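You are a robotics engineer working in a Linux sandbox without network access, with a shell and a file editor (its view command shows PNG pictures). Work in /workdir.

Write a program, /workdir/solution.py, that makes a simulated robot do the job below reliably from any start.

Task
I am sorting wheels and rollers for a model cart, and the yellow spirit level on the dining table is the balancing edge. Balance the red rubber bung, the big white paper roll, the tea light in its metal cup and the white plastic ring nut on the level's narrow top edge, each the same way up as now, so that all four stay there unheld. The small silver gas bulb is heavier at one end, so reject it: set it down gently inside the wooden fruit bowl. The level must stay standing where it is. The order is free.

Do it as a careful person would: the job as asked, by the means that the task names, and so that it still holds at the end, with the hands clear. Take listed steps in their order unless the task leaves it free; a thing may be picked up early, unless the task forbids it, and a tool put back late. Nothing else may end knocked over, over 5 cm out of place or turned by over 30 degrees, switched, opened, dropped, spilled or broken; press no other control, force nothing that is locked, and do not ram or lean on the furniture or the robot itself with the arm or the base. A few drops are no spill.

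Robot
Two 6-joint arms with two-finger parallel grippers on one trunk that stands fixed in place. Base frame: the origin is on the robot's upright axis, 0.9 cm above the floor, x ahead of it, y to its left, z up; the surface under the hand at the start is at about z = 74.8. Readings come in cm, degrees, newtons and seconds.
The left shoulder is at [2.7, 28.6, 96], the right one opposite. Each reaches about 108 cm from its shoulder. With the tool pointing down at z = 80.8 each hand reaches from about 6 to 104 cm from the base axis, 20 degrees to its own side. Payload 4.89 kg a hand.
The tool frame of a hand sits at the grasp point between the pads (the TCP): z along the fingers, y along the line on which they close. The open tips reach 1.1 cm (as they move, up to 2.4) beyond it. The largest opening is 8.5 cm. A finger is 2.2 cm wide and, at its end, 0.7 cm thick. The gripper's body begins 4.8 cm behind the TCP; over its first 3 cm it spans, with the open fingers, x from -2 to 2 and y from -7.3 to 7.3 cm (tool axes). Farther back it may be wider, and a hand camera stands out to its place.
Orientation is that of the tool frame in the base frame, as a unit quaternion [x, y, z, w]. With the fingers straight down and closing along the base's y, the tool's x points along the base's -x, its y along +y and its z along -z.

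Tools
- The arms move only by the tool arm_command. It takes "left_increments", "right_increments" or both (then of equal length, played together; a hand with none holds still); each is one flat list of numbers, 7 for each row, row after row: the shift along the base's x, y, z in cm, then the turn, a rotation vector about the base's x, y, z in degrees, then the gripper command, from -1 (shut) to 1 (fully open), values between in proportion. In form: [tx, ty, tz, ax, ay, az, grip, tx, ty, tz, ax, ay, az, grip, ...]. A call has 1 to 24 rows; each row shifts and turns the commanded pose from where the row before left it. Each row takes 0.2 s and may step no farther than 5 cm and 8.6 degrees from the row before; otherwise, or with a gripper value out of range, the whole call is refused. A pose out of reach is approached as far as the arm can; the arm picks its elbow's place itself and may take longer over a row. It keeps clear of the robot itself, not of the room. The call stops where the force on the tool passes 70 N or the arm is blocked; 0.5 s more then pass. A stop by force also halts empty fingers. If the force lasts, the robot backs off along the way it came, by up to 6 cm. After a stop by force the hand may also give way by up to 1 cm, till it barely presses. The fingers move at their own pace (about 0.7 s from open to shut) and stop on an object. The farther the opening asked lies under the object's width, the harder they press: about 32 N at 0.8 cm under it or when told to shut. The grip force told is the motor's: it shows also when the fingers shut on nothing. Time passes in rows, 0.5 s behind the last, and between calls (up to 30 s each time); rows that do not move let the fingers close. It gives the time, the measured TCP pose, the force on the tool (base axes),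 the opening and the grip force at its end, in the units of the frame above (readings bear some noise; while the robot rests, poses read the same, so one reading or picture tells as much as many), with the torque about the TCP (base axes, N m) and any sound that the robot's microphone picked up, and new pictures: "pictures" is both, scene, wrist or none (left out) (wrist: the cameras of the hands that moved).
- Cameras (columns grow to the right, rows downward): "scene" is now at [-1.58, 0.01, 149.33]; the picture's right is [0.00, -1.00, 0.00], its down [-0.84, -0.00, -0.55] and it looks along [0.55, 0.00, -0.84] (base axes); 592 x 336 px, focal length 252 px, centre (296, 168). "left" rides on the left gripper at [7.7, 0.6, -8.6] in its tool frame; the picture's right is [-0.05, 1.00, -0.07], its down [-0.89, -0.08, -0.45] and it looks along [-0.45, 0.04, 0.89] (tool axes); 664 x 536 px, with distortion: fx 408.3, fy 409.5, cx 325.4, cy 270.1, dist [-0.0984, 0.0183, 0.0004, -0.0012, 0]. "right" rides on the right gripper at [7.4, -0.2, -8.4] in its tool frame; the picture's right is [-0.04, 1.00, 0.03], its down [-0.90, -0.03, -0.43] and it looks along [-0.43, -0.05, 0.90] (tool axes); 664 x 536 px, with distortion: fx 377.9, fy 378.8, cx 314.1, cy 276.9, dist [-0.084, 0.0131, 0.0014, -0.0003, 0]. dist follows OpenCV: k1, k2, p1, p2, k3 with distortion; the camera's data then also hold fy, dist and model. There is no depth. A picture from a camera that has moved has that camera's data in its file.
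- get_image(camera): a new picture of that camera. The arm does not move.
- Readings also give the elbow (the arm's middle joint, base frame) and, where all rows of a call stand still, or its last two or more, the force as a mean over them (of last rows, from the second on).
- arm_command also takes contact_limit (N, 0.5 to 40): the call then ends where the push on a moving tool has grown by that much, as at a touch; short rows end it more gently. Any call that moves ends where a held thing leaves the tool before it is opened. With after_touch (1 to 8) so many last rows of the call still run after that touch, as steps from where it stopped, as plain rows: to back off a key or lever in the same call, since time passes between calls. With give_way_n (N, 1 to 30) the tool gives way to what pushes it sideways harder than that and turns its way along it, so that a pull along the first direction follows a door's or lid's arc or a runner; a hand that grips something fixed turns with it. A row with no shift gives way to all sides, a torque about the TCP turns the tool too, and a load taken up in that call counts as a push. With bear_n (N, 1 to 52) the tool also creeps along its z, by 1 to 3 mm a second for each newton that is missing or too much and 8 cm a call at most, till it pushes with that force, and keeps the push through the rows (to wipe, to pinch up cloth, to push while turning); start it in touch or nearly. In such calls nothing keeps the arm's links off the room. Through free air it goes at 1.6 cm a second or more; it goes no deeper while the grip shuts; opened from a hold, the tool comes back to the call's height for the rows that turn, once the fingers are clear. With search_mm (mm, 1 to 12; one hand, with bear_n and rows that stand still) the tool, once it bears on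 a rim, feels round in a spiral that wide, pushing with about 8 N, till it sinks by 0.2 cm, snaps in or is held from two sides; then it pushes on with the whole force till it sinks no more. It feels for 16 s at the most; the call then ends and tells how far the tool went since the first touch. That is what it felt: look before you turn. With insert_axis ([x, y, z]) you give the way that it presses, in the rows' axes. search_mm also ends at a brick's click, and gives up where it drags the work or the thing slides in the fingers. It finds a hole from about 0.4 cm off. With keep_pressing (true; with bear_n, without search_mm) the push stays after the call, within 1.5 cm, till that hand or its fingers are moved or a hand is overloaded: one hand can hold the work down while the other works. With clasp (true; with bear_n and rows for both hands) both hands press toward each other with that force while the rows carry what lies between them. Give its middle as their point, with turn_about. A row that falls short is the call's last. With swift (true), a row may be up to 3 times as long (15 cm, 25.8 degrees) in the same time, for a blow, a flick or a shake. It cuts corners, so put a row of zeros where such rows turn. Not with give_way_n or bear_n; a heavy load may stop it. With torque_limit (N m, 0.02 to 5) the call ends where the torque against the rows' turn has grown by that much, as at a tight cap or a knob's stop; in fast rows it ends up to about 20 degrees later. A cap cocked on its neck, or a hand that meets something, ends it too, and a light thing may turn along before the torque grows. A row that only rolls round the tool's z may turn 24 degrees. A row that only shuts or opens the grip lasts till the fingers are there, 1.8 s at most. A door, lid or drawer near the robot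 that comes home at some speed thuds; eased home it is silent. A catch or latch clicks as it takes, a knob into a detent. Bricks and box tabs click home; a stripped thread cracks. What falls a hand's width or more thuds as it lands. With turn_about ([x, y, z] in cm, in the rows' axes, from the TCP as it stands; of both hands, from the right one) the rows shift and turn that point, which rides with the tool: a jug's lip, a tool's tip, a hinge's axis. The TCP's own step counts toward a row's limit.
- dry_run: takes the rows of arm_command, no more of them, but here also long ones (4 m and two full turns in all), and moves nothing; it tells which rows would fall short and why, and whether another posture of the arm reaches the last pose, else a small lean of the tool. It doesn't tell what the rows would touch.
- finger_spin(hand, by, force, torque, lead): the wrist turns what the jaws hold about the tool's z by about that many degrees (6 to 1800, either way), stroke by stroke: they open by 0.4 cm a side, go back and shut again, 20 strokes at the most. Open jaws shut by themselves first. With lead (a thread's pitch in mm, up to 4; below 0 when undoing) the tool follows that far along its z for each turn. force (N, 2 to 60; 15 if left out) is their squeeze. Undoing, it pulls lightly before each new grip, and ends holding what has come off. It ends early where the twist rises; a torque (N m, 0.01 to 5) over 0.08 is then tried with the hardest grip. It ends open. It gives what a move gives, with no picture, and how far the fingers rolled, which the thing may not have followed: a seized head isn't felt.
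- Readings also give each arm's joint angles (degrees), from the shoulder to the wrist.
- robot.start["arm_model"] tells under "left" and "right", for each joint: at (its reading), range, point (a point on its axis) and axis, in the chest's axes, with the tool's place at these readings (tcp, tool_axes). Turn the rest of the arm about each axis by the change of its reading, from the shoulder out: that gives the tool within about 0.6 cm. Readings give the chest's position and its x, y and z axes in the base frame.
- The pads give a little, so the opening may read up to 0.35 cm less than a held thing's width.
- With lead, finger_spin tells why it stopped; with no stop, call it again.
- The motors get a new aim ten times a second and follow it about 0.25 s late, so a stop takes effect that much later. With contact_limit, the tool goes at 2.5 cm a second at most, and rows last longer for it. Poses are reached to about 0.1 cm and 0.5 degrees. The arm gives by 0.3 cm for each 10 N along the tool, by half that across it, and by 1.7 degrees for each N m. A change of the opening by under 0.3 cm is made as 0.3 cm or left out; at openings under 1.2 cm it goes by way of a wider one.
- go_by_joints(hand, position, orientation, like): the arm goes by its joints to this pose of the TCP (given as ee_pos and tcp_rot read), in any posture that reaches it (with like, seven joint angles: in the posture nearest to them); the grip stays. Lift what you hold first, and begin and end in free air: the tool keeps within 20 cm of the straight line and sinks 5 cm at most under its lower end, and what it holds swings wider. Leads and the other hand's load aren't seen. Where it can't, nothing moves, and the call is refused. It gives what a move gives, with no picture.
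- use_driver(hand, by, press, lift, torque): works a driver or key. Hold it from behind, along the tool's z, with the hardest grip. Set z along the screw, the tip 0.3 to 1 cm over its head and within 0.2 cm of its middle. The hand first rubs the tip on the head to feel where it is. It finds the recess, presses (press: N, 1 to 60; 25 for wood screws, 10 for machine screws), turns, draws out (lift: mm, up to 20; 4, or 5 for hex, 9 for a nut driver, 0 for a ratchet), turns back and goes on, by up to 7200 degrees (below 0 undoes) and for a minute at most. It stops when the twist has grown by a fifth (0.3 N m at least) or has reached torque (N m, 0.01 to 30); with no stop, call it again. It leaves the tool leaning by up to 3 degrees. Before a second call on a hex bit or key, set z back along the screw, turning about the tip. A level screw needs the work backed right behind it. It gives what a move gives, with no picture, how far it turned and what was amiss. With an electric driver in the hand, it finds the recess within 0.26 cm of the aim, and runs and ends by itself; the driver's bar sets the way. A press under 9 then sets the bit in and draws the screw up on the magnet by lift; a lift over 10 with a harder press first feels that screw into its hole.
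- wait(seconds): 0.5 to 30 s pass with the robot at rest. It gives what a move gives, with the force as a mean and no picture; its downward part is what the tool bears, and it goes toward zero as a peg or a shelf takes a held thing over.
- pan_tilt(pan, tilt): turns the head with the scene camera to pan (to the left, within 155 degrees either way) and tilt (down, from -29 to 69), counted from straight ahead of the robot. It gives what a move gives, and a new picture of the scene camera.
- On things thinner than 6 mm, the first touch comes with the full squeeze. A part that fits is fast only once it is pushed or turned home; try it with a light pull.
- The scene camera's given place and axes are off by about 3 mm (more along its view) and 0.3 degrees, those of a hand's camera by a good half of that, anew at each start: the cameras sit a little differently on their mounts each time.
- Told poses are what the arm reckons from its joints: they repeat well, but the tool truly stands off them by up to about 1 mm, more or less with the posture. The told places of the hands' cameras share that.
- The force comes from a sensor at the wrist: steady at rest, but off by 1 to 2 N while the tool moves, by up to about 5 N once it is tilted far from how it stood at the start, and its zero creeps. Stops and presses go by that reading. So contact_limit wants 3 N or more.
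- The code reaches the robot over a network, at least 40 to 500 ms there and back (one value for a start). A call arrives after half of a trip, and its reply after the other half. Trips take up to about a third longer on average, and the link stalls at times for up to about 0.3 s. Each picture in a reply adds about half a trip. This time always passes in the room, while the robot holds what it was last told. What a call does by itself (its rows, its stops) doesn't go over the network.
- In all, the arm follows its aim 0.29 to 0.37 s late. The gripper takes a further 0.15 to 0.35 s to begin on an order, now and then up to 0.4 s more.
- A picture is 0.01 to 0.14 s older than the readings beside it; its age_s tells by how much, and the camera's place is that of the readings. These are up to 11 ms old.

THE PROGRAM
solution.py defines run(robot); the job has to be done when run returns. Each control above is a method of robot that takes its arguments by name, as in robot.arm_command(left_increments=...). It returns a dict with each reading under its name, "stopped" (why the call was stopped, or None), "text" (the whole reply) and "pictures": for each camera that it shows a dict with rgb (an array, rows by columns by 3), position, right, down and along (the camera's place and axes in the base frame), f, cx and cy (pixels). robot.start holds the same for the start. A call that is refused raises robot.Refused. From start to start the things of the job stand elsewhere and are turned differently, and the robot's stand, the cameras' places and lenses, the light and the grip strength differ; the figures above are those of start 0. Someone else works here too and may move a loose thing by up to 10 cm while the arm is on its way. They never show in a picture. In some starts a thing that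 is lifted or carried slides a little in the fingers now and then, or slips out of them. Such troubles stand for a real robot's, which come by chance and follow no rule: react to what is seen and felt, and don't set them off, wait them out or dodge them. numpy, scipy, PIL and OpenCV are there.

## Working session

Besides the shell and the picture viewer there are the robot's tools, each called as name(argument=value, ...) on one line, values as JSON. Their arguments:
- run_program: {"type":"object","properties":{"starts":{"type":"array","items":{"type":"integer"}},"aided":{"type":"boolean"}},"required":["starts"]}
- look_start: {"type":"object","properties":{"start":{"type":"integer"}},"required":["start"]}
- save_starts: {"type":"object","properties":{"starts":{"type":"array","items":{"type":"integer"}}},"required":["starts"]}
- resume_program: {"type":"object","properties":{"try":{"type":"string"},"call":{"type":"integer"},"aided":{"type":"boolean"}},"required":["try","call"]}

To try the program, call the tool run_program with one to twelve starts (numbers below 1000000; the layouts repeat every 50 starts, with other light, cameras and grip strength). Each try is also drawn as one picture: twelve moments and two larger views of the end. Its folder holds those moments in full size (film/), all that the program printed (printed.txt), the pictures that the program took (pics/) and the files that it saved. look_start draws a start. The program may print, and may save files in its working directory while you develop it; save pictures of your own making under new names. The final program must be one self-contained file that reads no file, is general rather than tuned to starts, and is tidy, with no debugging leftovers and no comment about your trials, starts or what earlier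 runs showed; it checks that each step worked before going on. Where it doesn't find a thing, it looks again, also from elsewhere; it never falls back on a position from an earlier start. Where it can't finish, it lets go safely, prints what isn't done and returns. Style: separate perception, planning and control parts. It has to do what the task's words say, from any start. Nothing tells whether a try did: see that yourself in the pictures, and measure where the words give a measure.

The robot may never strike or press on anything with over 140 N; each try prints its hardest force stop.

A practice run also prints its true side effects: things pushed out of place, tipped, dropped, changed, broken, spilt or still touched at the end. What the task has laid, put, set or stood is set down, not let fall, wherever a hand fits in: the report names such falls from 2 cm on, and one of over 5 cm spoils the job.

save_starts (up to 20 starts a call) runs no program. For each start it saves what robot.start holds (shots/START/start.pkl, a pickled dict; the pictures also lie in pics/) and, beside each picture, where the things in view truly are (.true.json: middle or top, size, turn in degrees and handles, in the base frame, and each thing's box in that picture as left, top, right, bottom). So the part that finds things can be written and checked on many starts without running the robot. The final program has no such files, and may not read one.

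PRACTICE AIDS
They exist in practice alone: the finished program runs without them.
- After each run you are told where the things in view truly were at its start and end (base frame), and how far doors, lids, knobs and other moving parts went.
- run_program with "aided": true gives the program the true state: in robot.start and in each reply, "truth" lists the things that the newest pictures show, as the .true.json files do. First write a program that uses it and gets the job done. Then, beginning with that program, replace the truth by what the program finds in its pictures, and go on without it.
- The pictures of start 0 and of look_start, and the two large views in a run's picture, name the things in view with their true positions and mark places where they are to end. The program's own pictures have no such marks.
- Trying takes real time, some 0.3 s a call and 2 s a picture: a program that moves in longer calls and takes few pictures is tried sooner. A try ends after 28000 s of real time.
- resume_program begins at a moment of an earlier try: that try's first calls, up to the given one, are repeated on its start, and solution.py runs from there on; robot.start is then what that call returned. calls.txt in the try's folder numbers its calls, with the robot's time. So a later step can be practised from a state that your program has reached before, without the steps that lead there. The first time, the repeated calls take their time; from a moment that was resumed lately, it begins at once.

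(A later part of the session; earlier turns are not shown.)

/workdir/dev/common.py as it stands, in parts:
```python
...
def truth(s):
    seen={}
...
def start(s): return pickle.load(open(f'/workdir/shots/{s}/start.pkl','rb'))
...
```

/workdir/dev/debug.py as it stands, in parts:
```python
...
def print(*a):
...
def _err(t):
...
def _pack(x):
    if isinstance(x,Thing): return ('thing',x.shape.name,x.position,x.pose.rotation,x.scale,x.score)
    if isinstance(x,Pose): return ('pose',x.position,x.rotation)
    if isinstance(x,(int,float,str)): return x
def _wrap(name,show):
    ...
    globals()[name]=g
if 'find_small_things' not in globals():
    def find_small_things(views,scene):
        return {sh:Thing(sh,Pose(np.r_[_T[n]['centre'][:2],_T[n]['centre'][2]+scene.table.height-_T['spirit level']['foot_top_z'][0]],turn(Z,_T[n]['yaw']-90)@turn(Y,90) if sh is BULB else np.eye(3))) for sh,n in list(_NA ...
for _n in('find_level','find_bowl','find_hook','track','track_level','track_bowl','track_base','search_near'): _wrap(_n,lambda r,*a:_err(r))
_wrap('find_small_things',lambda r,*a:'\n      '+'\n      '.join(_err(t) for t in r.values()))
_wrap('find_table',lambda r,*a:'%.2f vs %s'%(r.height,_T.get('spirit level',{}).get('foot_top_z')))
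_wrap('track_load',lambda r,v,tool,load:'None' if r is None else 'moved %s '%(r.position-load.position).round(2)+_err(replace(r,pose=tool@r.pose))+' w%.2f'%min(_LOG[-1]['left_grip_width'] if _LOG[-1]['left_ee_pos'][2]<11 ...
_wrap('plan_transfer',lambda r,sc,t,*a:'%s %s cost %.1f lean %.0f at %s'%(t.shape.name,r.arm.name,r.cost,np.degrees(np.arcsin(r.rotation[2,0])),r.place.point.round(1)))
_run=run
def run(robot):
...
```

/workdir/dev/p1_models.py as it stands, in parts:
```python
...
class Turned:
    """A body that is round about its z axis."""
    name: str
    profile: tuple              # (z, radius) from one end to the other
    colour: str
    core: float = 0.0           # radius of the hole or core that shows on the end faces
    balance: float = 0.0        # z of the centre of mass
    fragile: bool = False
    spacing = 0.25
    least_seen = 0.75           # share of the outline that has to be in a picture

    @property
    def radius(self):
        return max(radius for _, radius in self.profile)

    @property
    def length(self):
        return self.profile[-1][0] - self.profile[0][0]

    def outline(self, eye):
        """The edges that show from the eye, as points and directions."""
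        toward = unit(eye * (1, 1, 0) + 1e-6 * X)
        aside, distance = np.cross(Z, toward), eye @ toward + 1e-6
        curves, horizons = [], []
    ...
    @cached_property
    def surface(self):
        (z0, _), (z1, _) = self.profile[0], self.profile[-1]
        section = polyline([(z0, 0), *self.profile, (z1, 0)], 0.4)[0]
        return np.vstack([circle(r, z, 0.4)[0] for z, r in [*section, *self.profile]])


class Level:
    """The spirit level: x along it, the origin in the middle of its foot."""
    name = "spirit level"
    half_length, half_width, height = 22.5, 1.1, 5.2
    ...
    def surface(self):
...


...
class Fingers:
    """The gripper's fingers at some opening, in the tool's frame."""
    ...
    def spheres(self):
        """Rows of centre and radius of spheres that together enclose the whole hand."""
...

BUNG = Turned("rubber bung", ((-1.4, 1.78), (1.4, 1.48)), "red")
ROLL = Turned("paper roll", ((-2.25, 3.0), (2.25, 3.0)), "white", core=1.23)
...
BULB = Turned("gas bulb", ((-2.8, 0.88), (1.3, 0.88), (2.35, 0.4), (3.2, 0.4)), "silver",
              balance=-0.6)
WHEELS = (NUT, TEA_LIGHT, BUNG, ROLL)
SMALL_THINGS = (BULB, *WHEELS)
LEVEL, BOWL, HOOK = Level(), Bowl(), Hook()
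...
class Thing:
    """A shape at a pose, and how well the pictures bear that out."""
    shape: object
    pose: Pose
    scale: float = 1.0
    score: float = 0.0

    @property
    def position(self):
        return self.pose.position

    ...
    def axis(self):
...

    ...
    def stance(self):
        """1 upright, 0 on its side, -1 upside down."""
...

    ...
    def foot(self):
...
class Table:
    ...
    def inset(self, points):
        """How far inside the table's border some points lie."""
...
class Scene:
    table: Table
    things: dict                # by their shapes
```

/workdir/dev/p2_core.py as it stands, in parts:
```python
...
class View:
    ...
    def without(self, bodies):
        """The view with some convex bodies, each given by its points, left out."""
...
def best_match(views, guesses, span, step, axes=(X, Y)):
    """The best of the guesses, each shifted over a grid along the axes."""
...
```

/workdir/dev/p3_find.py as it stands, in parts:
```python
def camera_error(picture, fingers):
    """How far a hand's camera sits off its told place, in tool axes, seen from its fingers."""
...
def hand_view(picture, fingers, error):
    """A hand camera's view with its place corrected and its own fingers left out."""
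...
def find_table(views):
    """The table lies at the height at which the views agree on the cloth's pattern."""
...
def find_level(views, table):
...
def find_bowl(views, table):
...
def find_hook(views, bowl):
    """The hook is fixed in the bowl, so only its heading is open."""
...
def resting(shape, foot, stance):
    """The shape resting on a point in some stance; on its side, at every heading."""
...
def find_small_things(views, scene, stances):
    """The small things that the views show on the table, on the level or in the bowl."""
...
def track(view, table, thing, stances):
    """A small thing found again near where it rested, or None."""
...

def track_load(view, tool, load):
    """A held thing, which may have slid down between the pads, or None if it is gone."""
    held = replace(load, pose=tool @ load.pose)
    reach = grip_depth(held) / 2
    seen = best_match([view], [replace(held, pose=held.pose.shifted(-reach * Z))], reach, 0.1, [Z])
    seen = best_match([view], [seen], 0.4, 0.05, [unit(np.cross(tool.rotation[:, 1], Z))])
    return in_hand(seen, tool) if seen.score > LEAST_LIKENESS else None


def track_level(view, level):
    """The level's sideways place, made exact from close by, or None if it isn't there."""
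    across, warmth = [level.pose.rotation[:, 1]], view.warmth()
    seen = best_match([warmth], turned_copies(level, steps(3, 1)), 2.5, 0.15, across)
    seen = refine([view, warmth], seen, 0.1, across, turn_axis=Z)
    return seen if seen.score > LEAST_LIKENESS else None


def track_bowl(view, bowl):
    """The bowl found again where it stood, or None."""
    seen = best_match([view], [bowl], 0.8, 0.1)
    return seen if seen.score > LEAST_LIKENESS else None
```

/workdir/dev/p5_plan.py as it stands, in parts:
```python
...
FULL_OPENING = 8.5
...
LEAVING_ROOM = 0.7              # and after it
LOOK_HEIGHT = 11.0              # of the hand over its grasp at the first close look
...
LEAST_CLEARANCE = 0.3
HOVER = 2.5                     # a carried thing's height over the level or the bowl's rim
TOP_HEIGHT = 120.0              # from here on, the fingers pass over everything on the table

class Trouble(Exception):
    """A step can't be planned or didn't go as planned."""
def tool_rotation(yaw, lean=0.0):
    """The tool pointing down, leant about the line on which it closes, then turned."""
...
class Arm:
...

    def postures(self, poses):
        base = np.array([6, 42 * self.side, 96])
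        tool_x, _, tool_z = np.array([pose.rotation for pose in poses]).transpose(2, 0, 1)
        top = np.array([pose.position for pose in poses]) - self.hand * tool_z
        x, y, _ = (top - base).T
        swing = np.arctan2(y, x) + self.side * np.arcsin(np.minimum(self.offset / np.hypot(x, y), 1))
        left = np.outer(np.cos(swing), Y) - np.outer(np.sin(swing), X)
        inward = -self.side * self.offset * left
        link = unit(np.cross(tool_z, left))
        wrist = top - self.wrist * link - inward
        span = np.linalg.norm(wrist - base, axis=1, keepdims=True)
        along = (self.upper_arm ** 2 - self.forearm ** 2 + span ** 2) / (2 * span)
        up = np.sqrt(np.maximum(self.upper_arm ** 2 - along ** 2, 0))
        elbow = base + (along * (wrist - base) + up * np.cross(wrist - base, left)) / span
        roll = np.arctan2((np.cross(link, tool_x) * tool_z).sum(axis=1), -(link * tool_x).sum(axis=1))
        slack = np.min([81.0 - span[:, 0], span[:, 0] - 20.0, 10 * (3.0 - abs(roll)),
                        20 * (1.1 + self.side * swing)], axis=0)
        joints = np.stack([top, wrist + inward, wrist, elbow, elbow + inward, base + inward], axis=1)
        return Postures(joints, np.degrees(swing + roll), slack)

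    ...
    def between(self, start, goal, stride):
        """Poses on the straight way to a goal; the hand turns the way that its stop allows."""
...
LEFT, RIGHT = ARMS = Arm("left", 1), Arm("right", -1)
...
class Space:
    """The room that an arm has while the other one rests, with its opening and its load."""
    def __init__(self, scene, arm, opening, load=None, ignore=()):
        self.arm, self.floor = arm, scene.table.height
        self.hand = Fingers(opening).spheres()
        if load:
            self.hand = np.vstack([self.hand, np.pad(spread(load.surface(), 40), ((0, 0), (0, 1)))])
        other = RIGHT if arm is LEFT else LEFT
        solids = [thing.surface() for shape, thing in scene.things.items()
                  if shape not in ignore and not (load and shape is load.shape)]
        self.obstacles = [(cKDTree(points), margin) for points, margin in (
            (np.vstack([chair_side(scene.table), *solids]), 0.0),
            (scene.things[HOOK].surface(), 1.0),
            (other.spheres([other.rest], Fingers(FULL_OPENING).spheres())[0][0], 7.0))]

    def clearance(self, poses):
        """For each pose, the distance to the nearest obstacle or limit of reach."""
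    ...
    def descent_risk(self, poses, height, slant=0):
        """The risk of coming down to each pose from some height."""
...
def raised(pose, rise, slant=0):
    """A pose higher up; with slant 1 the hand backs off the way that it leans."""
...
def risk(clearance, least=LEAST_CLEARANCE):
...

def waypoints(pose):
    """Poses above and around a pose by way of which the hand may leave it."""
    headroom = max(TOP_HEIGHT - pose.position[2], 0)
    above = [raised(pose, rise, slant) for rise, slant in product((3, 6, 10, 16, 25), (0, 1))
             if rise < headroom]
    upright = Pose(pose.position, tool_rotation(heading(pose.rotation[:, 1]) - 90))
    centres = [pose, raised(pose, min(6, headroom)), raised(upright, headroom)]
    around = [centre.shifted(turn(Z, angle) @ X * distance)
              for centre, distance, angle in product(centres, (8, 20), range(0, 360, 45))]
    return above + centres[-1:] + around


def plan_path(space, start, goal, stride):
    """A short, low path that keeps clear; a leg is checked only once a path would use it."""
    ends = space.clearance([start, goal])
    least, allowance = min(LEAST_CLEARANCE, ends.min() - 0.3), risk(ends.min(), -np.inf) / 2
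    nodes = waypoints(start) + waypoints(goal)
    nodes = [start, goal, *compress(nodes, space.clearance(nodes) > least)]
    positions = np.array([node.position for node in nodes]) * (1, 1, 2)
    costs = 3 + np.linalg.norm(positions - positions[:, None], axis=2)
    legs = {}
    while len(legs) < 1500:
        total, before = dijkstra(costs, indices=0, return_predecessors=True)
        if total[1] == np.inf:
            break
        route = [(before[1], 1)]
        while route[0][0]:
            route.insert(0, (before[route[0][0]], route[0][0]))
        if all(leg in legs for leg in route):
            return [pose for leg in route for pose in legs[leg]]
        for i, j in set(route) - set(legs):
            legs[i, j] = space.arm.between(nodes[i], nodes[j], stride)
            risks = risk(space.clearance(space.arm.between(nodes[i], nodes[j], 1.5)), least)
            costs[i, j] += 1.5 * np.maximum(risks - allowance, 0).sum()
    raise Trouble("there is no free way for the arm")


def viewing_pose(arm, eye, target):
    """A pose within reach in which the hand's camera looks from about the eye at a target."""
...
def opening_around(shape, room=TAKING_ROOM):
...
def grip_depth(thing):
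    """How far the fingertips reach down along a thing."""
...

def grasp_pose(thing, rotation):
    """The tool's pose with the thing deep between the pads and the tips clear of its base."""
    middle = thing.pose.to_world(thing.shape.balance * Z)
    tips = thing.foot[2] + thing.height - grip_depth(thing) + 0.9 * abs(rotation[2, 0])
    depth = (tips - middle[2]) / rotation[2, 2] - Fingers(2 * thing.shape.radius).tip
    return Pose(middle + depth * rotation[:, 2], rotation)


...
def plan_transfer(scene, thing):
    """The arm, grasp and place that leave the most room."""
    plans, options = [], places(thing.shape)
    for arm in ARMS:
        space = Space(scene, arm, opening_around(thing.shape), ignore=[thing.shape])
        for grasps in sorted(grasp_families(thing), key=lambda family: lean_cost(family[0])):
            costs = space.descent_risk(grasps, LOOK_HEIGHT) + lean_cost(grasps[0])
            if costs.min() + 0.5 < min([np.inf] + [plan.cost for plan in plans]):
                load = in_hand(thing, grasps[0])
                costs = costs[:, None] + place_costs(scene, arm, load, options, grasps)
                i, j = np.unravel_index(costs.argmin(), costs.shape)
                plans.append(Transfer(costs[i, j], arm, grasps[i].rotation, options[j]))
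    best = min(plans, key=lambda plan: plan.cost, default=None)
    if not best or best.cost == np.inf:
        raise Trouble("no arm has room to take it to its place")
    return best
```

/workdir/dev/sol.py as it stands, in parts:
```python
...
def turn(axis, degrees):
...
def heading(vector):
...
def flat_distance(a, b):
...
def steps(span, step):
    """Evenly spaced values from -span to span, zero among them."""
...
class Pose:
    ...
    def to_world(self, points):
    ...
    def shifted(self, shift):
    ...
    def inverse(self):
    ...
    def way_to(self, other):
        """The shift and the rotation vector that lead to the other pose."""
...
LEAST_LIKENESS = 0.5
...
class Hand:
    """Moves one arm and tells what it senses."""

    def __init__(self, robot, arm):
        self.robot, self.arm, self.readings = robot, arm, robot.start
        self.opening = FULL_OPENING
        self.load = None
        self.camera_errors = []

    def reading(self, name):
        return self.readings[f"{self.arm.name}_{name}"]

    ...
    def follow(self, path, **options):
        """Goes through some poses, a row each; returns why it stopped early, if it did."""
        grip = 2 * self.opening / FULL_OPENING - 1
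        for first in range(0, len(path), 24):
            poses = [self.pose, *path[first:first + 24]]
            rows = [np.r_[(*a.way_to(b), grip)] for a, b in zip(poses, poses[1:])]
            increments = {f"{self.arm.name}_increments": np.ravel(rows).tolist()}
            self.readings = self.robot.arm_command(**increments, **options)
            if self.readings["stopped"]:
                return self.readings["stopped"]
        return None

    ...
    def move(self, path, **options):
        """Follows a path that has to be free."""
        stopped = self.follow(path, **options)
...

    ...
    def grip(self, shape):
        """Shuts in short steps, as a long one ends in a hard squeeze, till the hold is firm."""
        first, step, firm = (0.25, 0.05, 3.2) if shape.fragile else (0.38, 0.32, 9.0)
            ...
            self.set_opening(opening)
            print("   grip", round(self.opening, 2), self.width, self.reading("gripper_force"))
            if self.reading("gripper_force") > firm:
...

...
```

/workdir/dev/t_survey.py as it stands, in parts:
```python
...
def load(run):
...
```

```bash
cd /workdir/dev && python - <<'E'
s=open('p3_find.py').read()
old=s[s.index("def track_load"):s.index("def track_level")]
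new='''def track_load(view, fingers, load):
    """A held thing, which may have slid down between the pads, or None if it doesn't show."""
    held = replace(load, pose=(fingers.pose @ load.pose).shifted(-1.5 * Z))
    seen = best_match([view], [held], 2.2, 0.1, [Z])
    tips = fingers.pose.to_world(fingers.shape.tip * Z)
    between_pads = seen.foot[2] + seen.height > tips[2] - 0.2
    return seen.relative_to(fingers.pose) if seen.score > 0.4 and between_pads else None


'''
s=s.replace(old,new)
s=s.replace('''across, turn_axis=Z)
    return seen if seen.score > LEAST_LIKENESS else None''','''across, turn_axis=Z)
    return seen if seen.score > 0.57 else None''').replace('''0.8, 0.1)
    return seen if seen.score > LEAST_LIKENESS else None''','''0.8, 0.1)
    return seen if seen.score > 0.55 else None''')
open('p3_find.py','w').write(s)

s=open('p1_models.py').read()
s=s.replace('''    def surface(self):
        return self.pose.to_world(self.shape.surface * self.scale)
''','''    def surface(self):
        return self.pose.to_world(self.shape.surface * self.scale)

    def relative_to(self, frame):
        return replace(self, pose=frame.inverse() @ self.pose)

    def carried_by(self, frame):
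        return replace(self, pose=frame @ self.pose)
''')
s=s.replace('''    things: dict                # by their shapes
''','''    things: dict                # by their shapes

    def base_under(self, thing):
        """The level or the bowl that a small thing rests on; None stands for the table."""
        if flat_distance(thing.position, self.things[BOWL].position) < BOWL.rims[1][1]:
            return BOWL
        return LEVEL if thing.foot[2] > self.table.height + LEVEL.height / 2 else None
''')
open('p1_models.py','w').write(s)

s=open('p5_plan.py').read()
s=s.replace("HOVER = 2.5                     # a carried thing's height over the level or the bowl's rim\n","")
s=s.replace("        self.arm, self.floor = arm, scene.table.height\n","        self.arm, self.floor, self.loaded = arm, scene.table.height, load is not None\n")
old=s[s.index("def waypoints"):s.index("    legs = {}")]
new='''def waypoints(pose, lowest):
    """Poses above, around and below a pose by way of which the hand may leave it."""
    headroom = max(TOP_HEIGHT - pose.position[2], 0)
    above = [raised(pose, rise, slant) for rise, slant in product((3, 6, 10, 16, 25), (0, 1))
             if rise < headroom]
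    top = Pose(pose.position + headroom * Z, tool_rotation(heading(pose.rotation[:, 1]) - 90))
    rings = [*product([pose, raised(pose, min(6, headroom)), top], (7, 20))]
    if pose.position[2] > lowest + 2:
        rings += product([raised(pose, lowest - pose.position[2])], (11, 26))
    return above + [top] + [centre.shifted(turn(Z, angle) @ X * radius)
                            for (centre, radius), angle in product(rings, range(0, 360, 45))]


def plan_path(space, start, goal, stride):
    """A short path that keeps clear, and keeps a load low so that it can't fall far.

    A leg between two waypoints is checked only once the best path would use it.
    """
    ends = space.clearance([start, goal])
    least, allowance = min(LEAST_CLEARANCE, ends.min() - 0.3), risk(ends.min(), -np.inf) / 2
    lowest = min(start.position[2], goal.position[2]) if space.loaded else np.inf
    nodes = waypoints(start, lowest) + waypoints(goal, lowest)
    nodes = [start, goal, *compress(nodes, space.clearance(nodes) > least)]
    positions = np.array([node.position for node in nodes])
    heights = np.maximum(positions[:, 2] - lowest, 0)
    lengths = np.linalg.norm((positions - positions[:, None]) * (1, 1, 2), axis=2)
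    costs = 3 + lengths * (1 + np.maximum(heights, heights[:, None]) / 8)
'''
s=s.replace(old,new)
s=s[:s.index("def grasp_pose")]+'''def carry_height(thing):
    """How high a thing is held over what is under it: enough even if it slides in the fingers."""
    return max(grip_depth(thing) + 0.5, 2.0)


def grasp_pose(thing, rotation):
    """The tool's pose with the thing deep between the pads and the tips clear of its base."""
    middle = thing.pose.to_world(thing.shape.balance * Z)
    tips = thing.foot[2] + thing.height - grip_depth(thing) + 0.9 * abs(rotation[2, 0])
    depth = (tips - middle[2]) / rotation[2, 2] - Fingers(2 * thing.shape.radius).tip
    return Pose(middle + depth * rotation[:, 2], rotation)


def grasp_families(thing, way_up):
    """Sets of grasps that hold the thing in the same way; one to be turned over needs a far lean."""
    leans = sorted(steps(30 if thing.stance == way_up else 60, 10), key=abs)
    yaw_sets = ([[heading(thing.axis)], [heading(-thing.axis)]] if thing.lying
                else [range(0, 360, 10)])
    return [[grasp_pose(thing, tool_rotation(yaw, lean)) for yaw in yaws]
            for lean, yaws in product(leans, yaw_sets)]


@dataclass(frozen=True, eq=False)
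class Place:
    """A point of the level, the bowl or the table to set a thing on in some stance."""
    base: object
    point: np.ndarray
    yaw: float                  # of the hand
    stance: int
    approach: float             # height from which the thing comes straight down
    penalty: float = 0.0

    def tool_pose(self, scene, load):
        frame = scene.things[self.base].pose if self.base else Pose(np.zeros(3), np.eye(3))
        if self.stance:
            up, height = self.stance * load.axis, load.shape.length
        else:
            up, height = np.cross(Y, load.axis) * np.copysign(1, load.axis[0]), 2 * load.shape.radius
        lean = np.degrees(np.arctan2(up[0], -up[2]))
        rotation = tool_rotation(heading(frame.rotation[:, 0]) + self.yaw, lean)
        return Pose(frame.to_world(self.point + height / 2 * Z) - rotation @ load.position, rotation)


def table_places(table, thing, stance):
    """Places to leave a thing on for a while, the nearer to where it was the better."""
    spots = [np.r_[thing.position[:2] + shift, table.height]
             for shift in product(steps(24, 6), repeat=2)]
    return [Place(None, spot, yaw, stance, carry_height(thing), flat_distance(spot, thing.position) / 6)
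            for spot in spots if table.inset(spot) > 6 for yaw in range(0, 360, 45)]


def next_places(table, thing, way_up):
    """Where a thing goes next. One that is upside down is first laid on its side.

    Wheels are held across the level, so that the fingers centre them on its edge.
    """
    if thing.shape is BULB:
        approach = BOWL.rims[0][0] - BOWL.floor + carry_height(thing) + 0.5
        return [Place(BOWL, turn(Z, angle) @ X * radius + BOWL.floor * Z, yaw, 0, approach)
                for radius, angle, yaw in product((2.2, 4.0), range(0, 360, 30), range(0, 360, 20))]
    if thing.stance == -way_up:
        return table_places(table, thing, 0)
    approach = carry_height(resting(thing.shape, thing.foot, way_up)[0])
    return [Place(LEVEL, np.array([end * along, 0, LEVEL.height]), yaw, way_up, approach, penalty)
            for along, penalty in ((6.3, 0), (12.2, 1.5), (18.1, 0))
            for end, yaw in product((-1, 1), (0, 180))]


def place_costs(scene, arm, load, places, starts):
    """What it costs to bring the load from each start to each place."""
    ignore = [LEVEL] if places[0].base is LEVEL else []
    space = Space(scene, arm, opening_around(load.shape, LEAVING_ROOM), load, ignore)
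    poses = [place.tool_pose(scene, load) for place in places]
    costs = lean_cost(poses[0]) + np.array([place.penalty for place in places])
    if costs[0] < np.inf:
        costs += space.descent_risk(poses, places[0].approach, 1)
    twist = arm.postures(poses).yaw - arm.postures(starts).yaw[:, None]
    way = flat_distance([[start.position] for start in starts], [pose.position for pose in poses])
    return costs + abs(twist) / 300 + way / 50


def lean_cost(pose):
    steepness = -pose.rotation[2, 2]
    return 8 * (1 - steepness) if steepness > 0.45 else np.inf


@dataclass(frozen=True, eq=False)
class Transfer:
    cost: float
    arm: Arm
    rotation: np.ndarray        # of the tool at the grasp
    place: Place


def plan_transfer(scene, thing, way_up, blocked):
    """The arm, grasp and place that leave the most room, unlike the grasps that were blocked."""
    plans, places = [], next_places(scene.table, thing, way_up)
    spaces = {arm: Space(scene, arm, opening_around(thing.shape), ignore=[thing.shape]) for arm in ARMS}
    for grasps, arm in product(grasp_families(thing, way_up), ARMS):
        costs = spaces[arm].descent_risk(grasps, LOOK_HEIGHT) + lean_cost(grasps[0])
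        for rotation in blocked:
            costs += [5 * (grasp.rotation[:, 1] @ rotation[:, 1]) ** 4 for grasp in grasps]
        if costs.min() + 0.5 < min([np.inf] + [plan.cost for plan in plans]):
            costs = costs[:, None] + place_costs(scene, arm, thing.relative_to(grasps[0]), places, grasps)
            i, j = np.unravel_index(costs.argmin(), costs.shape)
            plans.append(Transfer(costs[i, j], arm, grasps[i].rotation, places[j]))
    best = min(plans, key=lambda plan: plan.cost, default=None)
    if not best or best.cost == np.inf:
        raise Trouble("no arm has room to take it to its place")
    return best


def plan_parking(scene, arm, tool, load):
    """A place on the table for a held thing, near where it was taken from."""
    thing = scene.things[load.shape]
    places = table_places(scene.table, thing, load.carried_by(tool).stance)
    costs = place_costs(scene, arm, load, places, [tool])[0]
    if costs.min() == np.inf:
        raise Trouble("there is no room to put it back")
    return places[costs.argmin()]


'''
open('p5_plan.py','w').write(s)
E
cat > p6_control.py <<'E'
# ======================================================================================
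# Control
# ======================================================================================

TOUCH, BUMP = 4.0, 7.0          # newtons at which a feeling and a guarded move end
FREE_STRIDE, LOADED_STRIDE, CAREFUL_STRIDE = 3.5, 2.0, 0.4
SURVEY_SPOTS = {RIGHT: ((45, -8), (66, -8), (66, -38), (45, -38)),
                LEFT: ((45, 45), (66, 45), (66, 15), (45, 15))}
SURVEY_VARIANTS = (((0, 0), 15), ((9, -12), 0), ((-7, 9), 22))      # shift of the spots, and lean
MOST_ROUNDS, MOST_FAILURES = 24, 7


class Hand:
    """Moves one arm and tells what it senses."""

    def __init__(self, robot, arm):
        self.robot, self.arm, self.readings = robot, arm, robot.start
        self.opening = FULL_OPENING
        self.load = None        # the held thing, in the tool's frame
        self.camera_errors = []

    def reading(self, name):
        return self.readings[f"{self.arm.name}_{name}"]

    @property
    def pose(self):
        return Pose(np.array(self.reading("ee_pos"), float),
                    Rotation.from_quat(self.reading("tcp_rot")).as_matrix())

    @property
    def width(self):
        return float(np.clip(self.reading("grip_width"), 0, FULL_OPENING))

    @property
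    def squeeze(self):
        return self.reading("gripper_force")

    @property
    def fingers(self):
        return Thing(Fingers(self.width), self.pose)

    def follow(self, path, **options):
        """Goes through some poses, a row each; returns why it stopped early, if it did."""
        grip = 2 * self.opening / FULL_OPENING - 1
        for first in range(0, len(path), 24):
            poses = [self.pose, *path[first:first + 24]]
            rows = [np.r_[(*a.way_to(b), grip)] for a, b in zip(poses, poses[1:])]
            increments = {f"{self.arm.name}_increments": np.ravel(rows).tolist()}
            try:
                self.readings = self.robot.arm_command(**increments, **options)
            except self.robot.Refused as refusal:
                raise Trouble(f"a move was refused ({refusal})") from refusal
            if self.readings["stopped"]:
                return self.readings["stopped"].split(";")[0]
        return None

    def move(self, path, **options):
        """Follows a path that has to be free."""
        stopped = self.follow(path, **options)
        shift, rotation = self.pose.way_to(path[-1])
        if stopped or np.linalg.norm(shift) > 1.0 or np.linalg.norm(rotation) > 5:
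            raise Trouble(stopped or f"the {self.arm.name} arm fell short")

    def line_to(self, goal, stride):
        return self.arm.between(self.pose, goal, stride)

    def go(self, goal, stride=FREE_STRIDE, **options):
        self.move(self.line_to(goal, stride), **options)

    def set_opening(self, opening):
        self.opening = min(opening, FULL_OPENING)
        self.follow([self.pose] * 4)

    def grip(self, shape):
        """Shuts in short steps, as a long one ends in a hard squeeze, till the hold is firm."""
        first, step, firm = (0.25, 0.035, 1.2) if shape.fragile else (0.38, 0.32, 9.0)
        diameter = 2 * shape.radius
        self.set_opening(min(self.opening, diameter + 1.0))
        for opening in diameter + np.arange(first, -1.0, -step):
            if step < 0.3:      # the fingers make no shorter move than that, so they back off first
                self.set_opening(opening + 0.38)
            self.set_opening(opening)
            if self.squeeze > firm:
                break
        if self.squeeze <= firm or abs(self.width - diameter) > 0.55:
            raise Trouble("the fingers didn't close on it")

    def release(self):
        self.set_opening(self.width + 2 * LEAVING_ROOM)
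        self.load = None

    def look(self, calibrate=False):
        self.follow([self.pose], pictures="wrist")
        picture = self.readings["pictures"][self.arm.name]
        if calibrate:
            self.camera_errors.append(camera_error(picture, self.fingers))
        return hand_view(picture, self.fingers, np.median(self.camera_errors, axis=0))


class Job:
    """Surveys the table, brings each thing to its place, and surveys again after any trouble."""

    def __init__(self, robot):
        self.hands = {arm: Hand(robot, arm) for arm in ARMS}
        self.scene = None
        self.ways_up = {BULB: 0}        # the stance in which each thing was first taken
        self.set_gently = set()
        self.failures = dict.fromkeys(SMALL_THINGS, 0)
        self.blocked = {shape: [] for shape in SMALL_THINGS}
        self.poor_surveys = 0

    def work(self):
        for _ in range(MOST_ROUNDS):
            try:
                self.survey()
                if self.poor_surveys in range(1, len(SURVEY_VARIANTS)):
                    continue
                if not self.transfer_all():
                    break
            except Trouble as trouble:
                print(f"Looking again: {trouble}")
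                self.recover()
        with suppress(Trouble):
            for hand in self.hands.values():
                self.rest(hand)
        self.report()

    def unfinished(self):
        """The things that weren't both set down gently and last seen in their places."""
        def in_place(thing):
            return (self.scene.base_under(thing) is (BOWL if thing.shape is BULB else LEVEL)
                    and thing.stance == self.ways_up[thing.shape])

        return [shape for shape in SMALL_THINGS if not (
            shape in self.set_gently and shape in self.scene.things
            and in_place(self.scene.things[shape]))]

    def report(self):
        for shape in self.unfinished():
            goal = "set down in the bowl" if shape is BULB else "balanced on the level"
            print(f"Not done: the {shape.name} has not been {goal}.")
        if not self.unfinished():
            print("Done: the four wheels stand on the level and the bulb lies in the bowl.")

    def stances(self, shape):
        """The stances that a thing may be found in; once handled, it may have tipped over."""
        return shape.stances + ((0,) if shape in WHEELS and shape in self.ways_up else ())

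    # ---------------------------------------------------------------- getting about

    def travel(self, hand, goal):
        space = Space(self.scene, hand.arm, max(hand.width, hand.opening), hand.load)
        hand.move(plan_path(space, hand.pose, goal, LOADED_STRIDE if hand.load else FREE_STRIDE))

    def rest(self, hand):
        headroom = TOP_HEIGHT - hand.pose.position[2]
        if headroom > 1 and self.scene:
            self.travel(hand, hand.arm.rest)
        elif np.linalg.norm(hand.pose.position - hand.arm.rest.position) > 1.5:
            hand.go(raised(hand.pose, max(headroom, 0)))
            hand.go(hand.arm.rest)

    def survey(self):
        """Finds everything anew from above; after a poor survey, from other spots."""
        for hand in self.hands.values():
            self.rest(hand)
            hand.opening = FULL_OPENING
        shift, lean = SURVEY_VARIANTS[self.poor_surveys % len(SURVEY_VARIANTS)]
        self.poor_surveys += 1
        views = []
        for arm, spots in SURVEY_SPOTS.items():
            hand = self.hands[arm]
            for spot in np.add(spots, shift):
                hand.go(Pose(np.r_[spot, TOP_HEIGHT], tool_rotation(0, lean)))
                views.append(hand.look(calibrate=True))
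            hand.go(arm.rest)
        table = find_table(views)
        level, bowl = find_level(views, table), find_bowl(views, table)
        if not (level and bowl):
            raise Trouble(f"the {BOWL.name if level else LEVEL.name} doesn't show")
        bowl_views = self.look_into(bowl)
        self.scene = Scene(table, {LEVEL: level, BOWL: bowl, HOOK: find_hook(bowl_views, bowl)})
        stances = {shape: self.stances(shape) for shape in SMALL_THINGS}
        self.scene.things.update(find_small_things(views + bowl_views, self.scene, stances))
        if all(shape in self.scene.things for shape in SMALL_THINGS):
            self.poor_surveys = 0

    def look_into(self, bowl):
        hand, views = self.hands[LEFT if bowl.position[1] > 0 else RIGHT], []
        for aside in (-7, 7):
            eye = np.r_[bowl.position[:2] + (-6, aside), TOP_HEIGHT + 12]
            hand.go(viewing_pose(hand.arm, eye, bowl.position + 22 * Z))
            views.append(hand.look())
        return views

    # ---------------------------------------------------------------- handling things

    def transfer_all(self):
        """Moves what can be moved toward its place; tells whether there was anything."""
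        moved = False
        for shape in sorted(self.unfinished(), key=lambda shape: self.failures[shape] // 2):
            thing = self.scene.things.get(shape)
            if not thing or self.failures[shape] >= MOST_FAILURES:
                continue
            way_up = self.ways_up.get(shape, thing.stance)
            plan = plan_transfer(self.scene, thing, way_up, self.blocked[shape])
            if plan:
                self.transfer(shape, plan)
                moved = True
        return moved

    def transfer(self, shape, plan):
        hand = self.hands[plan.arm]
        try:
            self.rest(self.hands[plan.arm.other])
            self.reach_around(hand, shape, plan.rotation)
            self.take(hand, shape)
            self.set_down(hand, plan.place)
        except Trouble as trouble:
            self.failures[shape] += 1
            raise Trouble(f"{shape.name}: {trouble}") from trouble

    def find_again(self, hand, shape):
        """Makes a resting thing's place exact from close by."""
        thing = self.scene.things[shape]
        seen = track(hand.look(), self.scene.table, thing, self.stances(shape))
        if not seen or seen.stance != thing.stance:
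            raise Trouble("it doesn't rest where and as it did")
        self.scene.things[shape] = seen
        return seen

    def reach_around(self, hand, shape, rotation):
        """Brings open fingers around a thing, looking on the way whether it is still there."""
        thing = self.scene.things[shape]
        hand.opening = opening_around(shape)
        self.travel(hand, raised(grasp_pose(thing, rotation), LOOK_HEIGHT))
        for rise, limit in ((thing.height + 1, BUMP), (0, TOUCH)):
            seen = self.find_again(hand, shape)
            twist = (heading(seen.axis) - heading(thing.axis) + 90) % 180 - 90 if seen.lying else 0
            if abs(twist) > 20:
                raise Trouble("it has been turned")
            goal = raised(grasp_pose(seen, turn(Z, twist) @ rotation), rise)
            touched = hand.follow(hand.line_to(goal, CAREFUL_STRIDE), contact_limit=limit)
            if np.linalg.norm(goal.position - hand.pose.position) > 0.4:
                self.blocked[shape].append(rotation)
                raise Trouble("something is in the fingers' way")
            if touched:
                hand.go(raised(hand.pose, 0.2))

    def take(self, hand, shape):
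        thing = self.scene.things[shape]
        self.ways_up.setdefault(shape, thing.stance)
        self.set_gently.discard(shape)
        hand.grip(shape)
        hand.load = thing.relative_to(hand.pose)
        hand.go(raised(hand.pose, carry_height(thing)), 2 * CAREFUL_STRIDE)
        self.check_load(hand)

    def check_load(self, hand):
        """Makes sure that the thing is still held, and notes how far it has slid."""
        view = hand.look()
        seen = track_load(view, hand.fingers, hand.load)
        if not (seen if hand.load.shape.fragile else hand.squeeze > 2):
            hand.load = None
            raise Trouble("it has slipped out of the fingers")
        hand.load = seen or hand.load
        return view

    def line_up(self, hand, place):
        """Hovers right over a place, as the hand's camera sees it; returns the pose to go down to."""
        things = self.scene.things
        self.travel(hand, raised(place.tool_pose(self.scene, hand.load), place.approach, 1))
        for _ in range(4):
            view = self.check_load(hand)
            if place.base:
                others = [things[shape] for shape in self.set_gently if shape in things]
                view = view.without(t.surface() for t in (hand.load.carried_by(hand.pose), *others))
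                seen = (track_level if place.base is LEVEL else track_bowl)(view, things[place.base])
                if not seen:
                    raise Trouble(f"the {place.base.name} is not where it was")
                things[place.base] = seen
            goal = place.tool_pose(self.scene, hand.load)
            above = raised(goal, place.approach, 1)
            if flat_distance(above.position, hand.pose.position) < 0.5:
                return goal
            hand.go(above, CAREFUL_STRIDE, contact_limit=BUMP)
        raise Trouble("the hand can't be lined up with its place")

    def lower(self, hand, place, goal):
        """Lowers the held thing till its base bears it; a fragile one slides up in its light grip."""
        fragile = hand.load.shape.fragile
        near, below = raised(goal, 0.7, 1), raised(goal, -0.5 if fragile else -1.2, 1)
        touched = hand.follow(hand.line_to(near, CAREFUL_STRIDE) + hand.arm.between(near, below, 0.1),
                              contact_limit=TOUCH)
        if hand.pose.position[2] > near.position[2] or hand.squeeze < 0.5:
            self.check_load(hand)
        if hand.pose.position[2] > place.tool_pose(self.scene, hand.load).position[2] + 0.9:
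            raise Trouble("something is in the way to its place")
        if not (touched or fragile):
            raise Trouble("nothing bears it at its place")

    def set_down(self, hand, place):
        shape = hand.load.shape
        self.lower(hand, place, self.line_up(hand, place))
        thing = self.scene.things[shape] = hand.load.carried_by(place.tool_pose(self.scene, hand.load))
        hand.release()
        self.set_gently.add(shape)
        hand.go(raised(hand.pose, max(place.approach, thing.height + 2), 1), 2 * CAREFUL_STRIDE)
        self.find_again(hand, shape)

    def recover(self):
        """Puts back what is still held, and lifts the fingers clear of what lies between them."""
        for hand in self.hands.values():
            if hand.load:
                with suppress(Trouble):
                    self.check_load(hand)
                    self.set_down(hand, plan_parking(self.scene, hand.arm, hand.pose, hand.load))
            if self.scene and hand.pose.position[2] < TOP_HEIGHT - 10:
                with suppress(Trouble):
                    self.back_off(hand)

    def back_off(self, hand):
        if hand.load:
            drop = hand.load.carried_by(hand.pose).foot[2] - self.scene.table.height + 0.3
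            hand.follow(hand.line_to(raised(hand.pose, -drop), CAREFUL_STRIDE), contact_limit=TOUCH)
        hand.release()
        space = Space(self.scene, hand.arm, hand.opening)
        goals = [raised(hand.pose, 5, slant) for slant in (0, 1)]
        goal = goals[space.clearance(goals).argmax()]
        hand.follow(hand.line_to(goal, CAREFUL_STRIDE), contact_limit=BUMP)


def run(robot):
    Job(robot).work()
E
python - <<'E'
s=open('/workdir/dev/p5_plan.py').read()
s=s.replace('''    best = min(plans, key=lambda plan: plan.cost, default=None)
    if not best or best.cost == np.inf:
        raise Trouble("no arm has room to take it to its place")
    return best
''','''    return min((plan for plan in plans if plan.cost < np.inf), key=lambda plan: plan.cost, default=None)
''').replace('''    def postures(self, poses):''','''    @property
    def other(self):
        return RIGHT if self is LEFT else LEFT

    def postures(self, poses):''').replace("        other = RIGHT if arm is LEFT else LEFT\n","").replace("(other.spheres([other.rest]","(arm.other.spheres([arm.other.rest]")
open('/workdir/dev/p5_plan.py','w').write(s)
s=open('/workdir/dev/p1_models.py').read()
s=s.replace("    fragile: bool = False\n","    fragile: bool = False\n    stances: tuple = (1,)       # those that it rests in by itself and that look different\n")
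s=s.replace('(1.4, 1.48)), "red")','(1.4, 1.48)), "red", stances=(1, -1))').replace("balance=-0.6)","balance=-0.6, stances=(0,))")
open('/workdir/dev/p1_models.py','w').write(s)
s=open('/workdir/dev/debug.py').read()
a=s.index("if 'find_small_things' not in"); b=s.index("for _n in(")
s=s[:a]+s[b:]
a=s.index("_wrap('track_load'"); b=s.index("_run=run")
s=s[:a]+'''_wrap('track_load',lambda r,v,f,load:'None' if r is None else 'moved %s '%(r.position-load.position).round(2)+_err(r.carried_by(f.pose))+' w%.2f'%f.shape.opening)
_wrap('plan_transfer',lambda r,sc,t,*a:t.shape.name+' NO PLAN' if r is None else '%s %s cost %.1f lean %.0f at %s'%(t.shape.name,r.arm.name,r.cost,np.degrees(np.arcsin(r.rotation[2,0])),r.place.point.round(1)))
_wrap('plan_path',lambda r,sp,a,b,st:'%s n%d z %s'%('load' if sp.loaded else 'free',len(r),' '.join('%.0f'%(p.position[2]-sp.floor) for p in r[::2]) if sp.loaded else ''))
_lower=Job.lower
def _lower2(self,hand,place,goal):
    try: _lower(self,hand,place,goal)
    finally: print('  touch',(hand.pose.position-goal.position).round(2),hand.reading('force'),hand.squeeze)
Job.lower=_lower2
_grip=Hand.grip
def _grip2(self,shape):
    try: _grip(self,shape)
    finally: print('  grip asked %.2f'%self.opening,self.width,self.squeeze)
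Hand.grip=_grip2
'''+s[b:]
s=s.replace("if isinstance(x,Thing): return","if isinstance(x,Thing) and hasattr(x.shape,'name'): return")
open('/workdir/dev/debug.py','w').write(s)
E
sh build.sh debug; cat t_plan.py; python - <<'E'
from rl import *
for arm,sp in SURVEY_SPOTS.items():
    for sh,l in SURVEY_VARIANTS: print(arm.name,arm.postures([Pose(np.r_[s,120],tool_rotation(0,l)) for s in np.add(sp,sh)]).slack.round(1))
print({k:v['size'] for k,v in truth(9).items() if 'centre' in v})
E
```

```text
from common import *
from sol import *
import time,sys
N={'rubber bung':BUNG,'new tag roll':ROLL,'tea light':TEA_LIGHT,'tap back nut':NUT,'gas bulb':BULB}
def true_scene(s):
    T=truth(s); z=T['spirit level']['foot_top_z'][0]; th={}
    th[LEVEL]=Thing(LEVEL,Pose(np.r_[T['spirit level']['centre'][:2],z],turn(Z,T['spirit level']['yaw'])))
    b=T['fruit bowl_top']; th[BOWL]=Thing(BOWL,Pose(np.r_[b['top'][:2],z],np.eye(3))); th[HOOK]=Thing(HOOK,Pose(np.r_[b['top'][:2],z],turn(Z,b['yaw'])))
    for n,sh in N.items():
        if n in T: th[sh]=Thing(sh,Pose(np.array(T[n]['centre']),turn(Z,T[n]['yaw']-90)@turn(Y,90) if sh is BULB else np.eye(3)))
    x0=min(40,min(t.position[0] for t in th.values())-8,th[BOWL].position[0]-24)
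    return Scene(Table(z,np.float32([[x0,-60],[130,-60],[130,100],[x0,100]]),0),th)
def pose(d,h): return Pose(np.array(d[h+'_ee_pos']),Rotation.from_quat(d[h+'_tcp_rot']).as_matrix())
def go(s):
    sc=true_scene(s); d=start(s); out=f'{s}: '
    p=pose(d,'left'); tree=cKDTree(sc.things[HOOK].surface())
    c,r=LEFT.spheres([p.shifted(Z*h) for h in np.linspace(0,120-p.position[2],12)],Fingers(8.5).spheres()); g=(tree.query(c)[0]-r).min(1)
    out+='raise %.1f/%.1f '%(g[0],g.min())
    for sh in (BULB,)+(WHEELS if len(sys.argv)>1 else ()):
        if sh not in sc.things: continue
        t0=time.time(); t=sc.things[sh]
        try:
            pl=plan_transfer(sc,t); t1=time.time(); g=grasp_pose(t,pl.rotation); load=in_hand(t,g); q=pl.place.tool_pose(sc,load)
            sp=Space(sc,pl.arm,opening_around(sh)); a=plan_path(sp,pl.arm.rest,g.shifted(Z*LOOK_HEIGHT),4); ca=sp.clearance(a).min()
            sp=Space(sc,pl.arm,2*sh.radius,load); t2=time.time(); b=plan_path(sp,g.shifted(Z*7.7),raised(q,pl.place.approach,1),2); cb=sp.clearance(b).min(); sp=Space(sc,pl.arm,3.3,ignore=[sh]); ca=sp.clearance(plan_path(sp,b[-1],pl.arm.rest,3)).min(); t3=time.time()
            sc.things[sh]=replace(t,pose=q@load.pose)
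            out+='| %s %s c%.1f l%.0f %.1f %.1f h%.0f t%.0f/%.0f '%(sh.name[-4:],pl.arm.name[0],pl.cost,np.degrees(np.arcsin(pl.rotation[2,0])),ca,cb,max(x.position[2] for x in b)-g.position[2],t1-t0,t3-t2)
        except Trouble as e: out+=f'| {sh.name} !!! {e} '
    return out
if __name__=='__main__':
    d=start(7)
    for a in ARMS: P=a.postures([pose(d,a.name)]); print(P.joints[0].round(1).tolist(),P.yaw,P.slack,d[a.name+'_elbow'])
    from multiprocessing import Pool
    for o in Pool(2).imap(go,[s for s in starts() if 'fruit bowl_top' in truth(s) and 'spirit level' in truth(s)]): print(o)
right [13.7  0.2  6.4 20.8]
right [17.7  3.1  5.5 20.4]
right [10.4 -0.9  8.2 21.7]
left [20.9  6.5  2.5 16.3]
left [20.3  5.4 -2.4 11.3]
left [22.4  8.6  7.3 19.8]
{'rubber bung': [3.6, 3.6, 2.8], 'spirit level': [45.0, 2.2, 5.2], 'new tag roll': [6.0, 6.0, 4.5], 'tea light': [3.8, 3.8, 1.5], 'tap back nut': [3.8, 3.3, 1.2], 'gas bulb': [1.7, 6.4, 1.8], 'fruit bowl': [27.4, 26.7, 36.7], 'comb': [20.0, 3.0, 0.6], 'lip balm': [1.8, 1.8, 3.0]}
```

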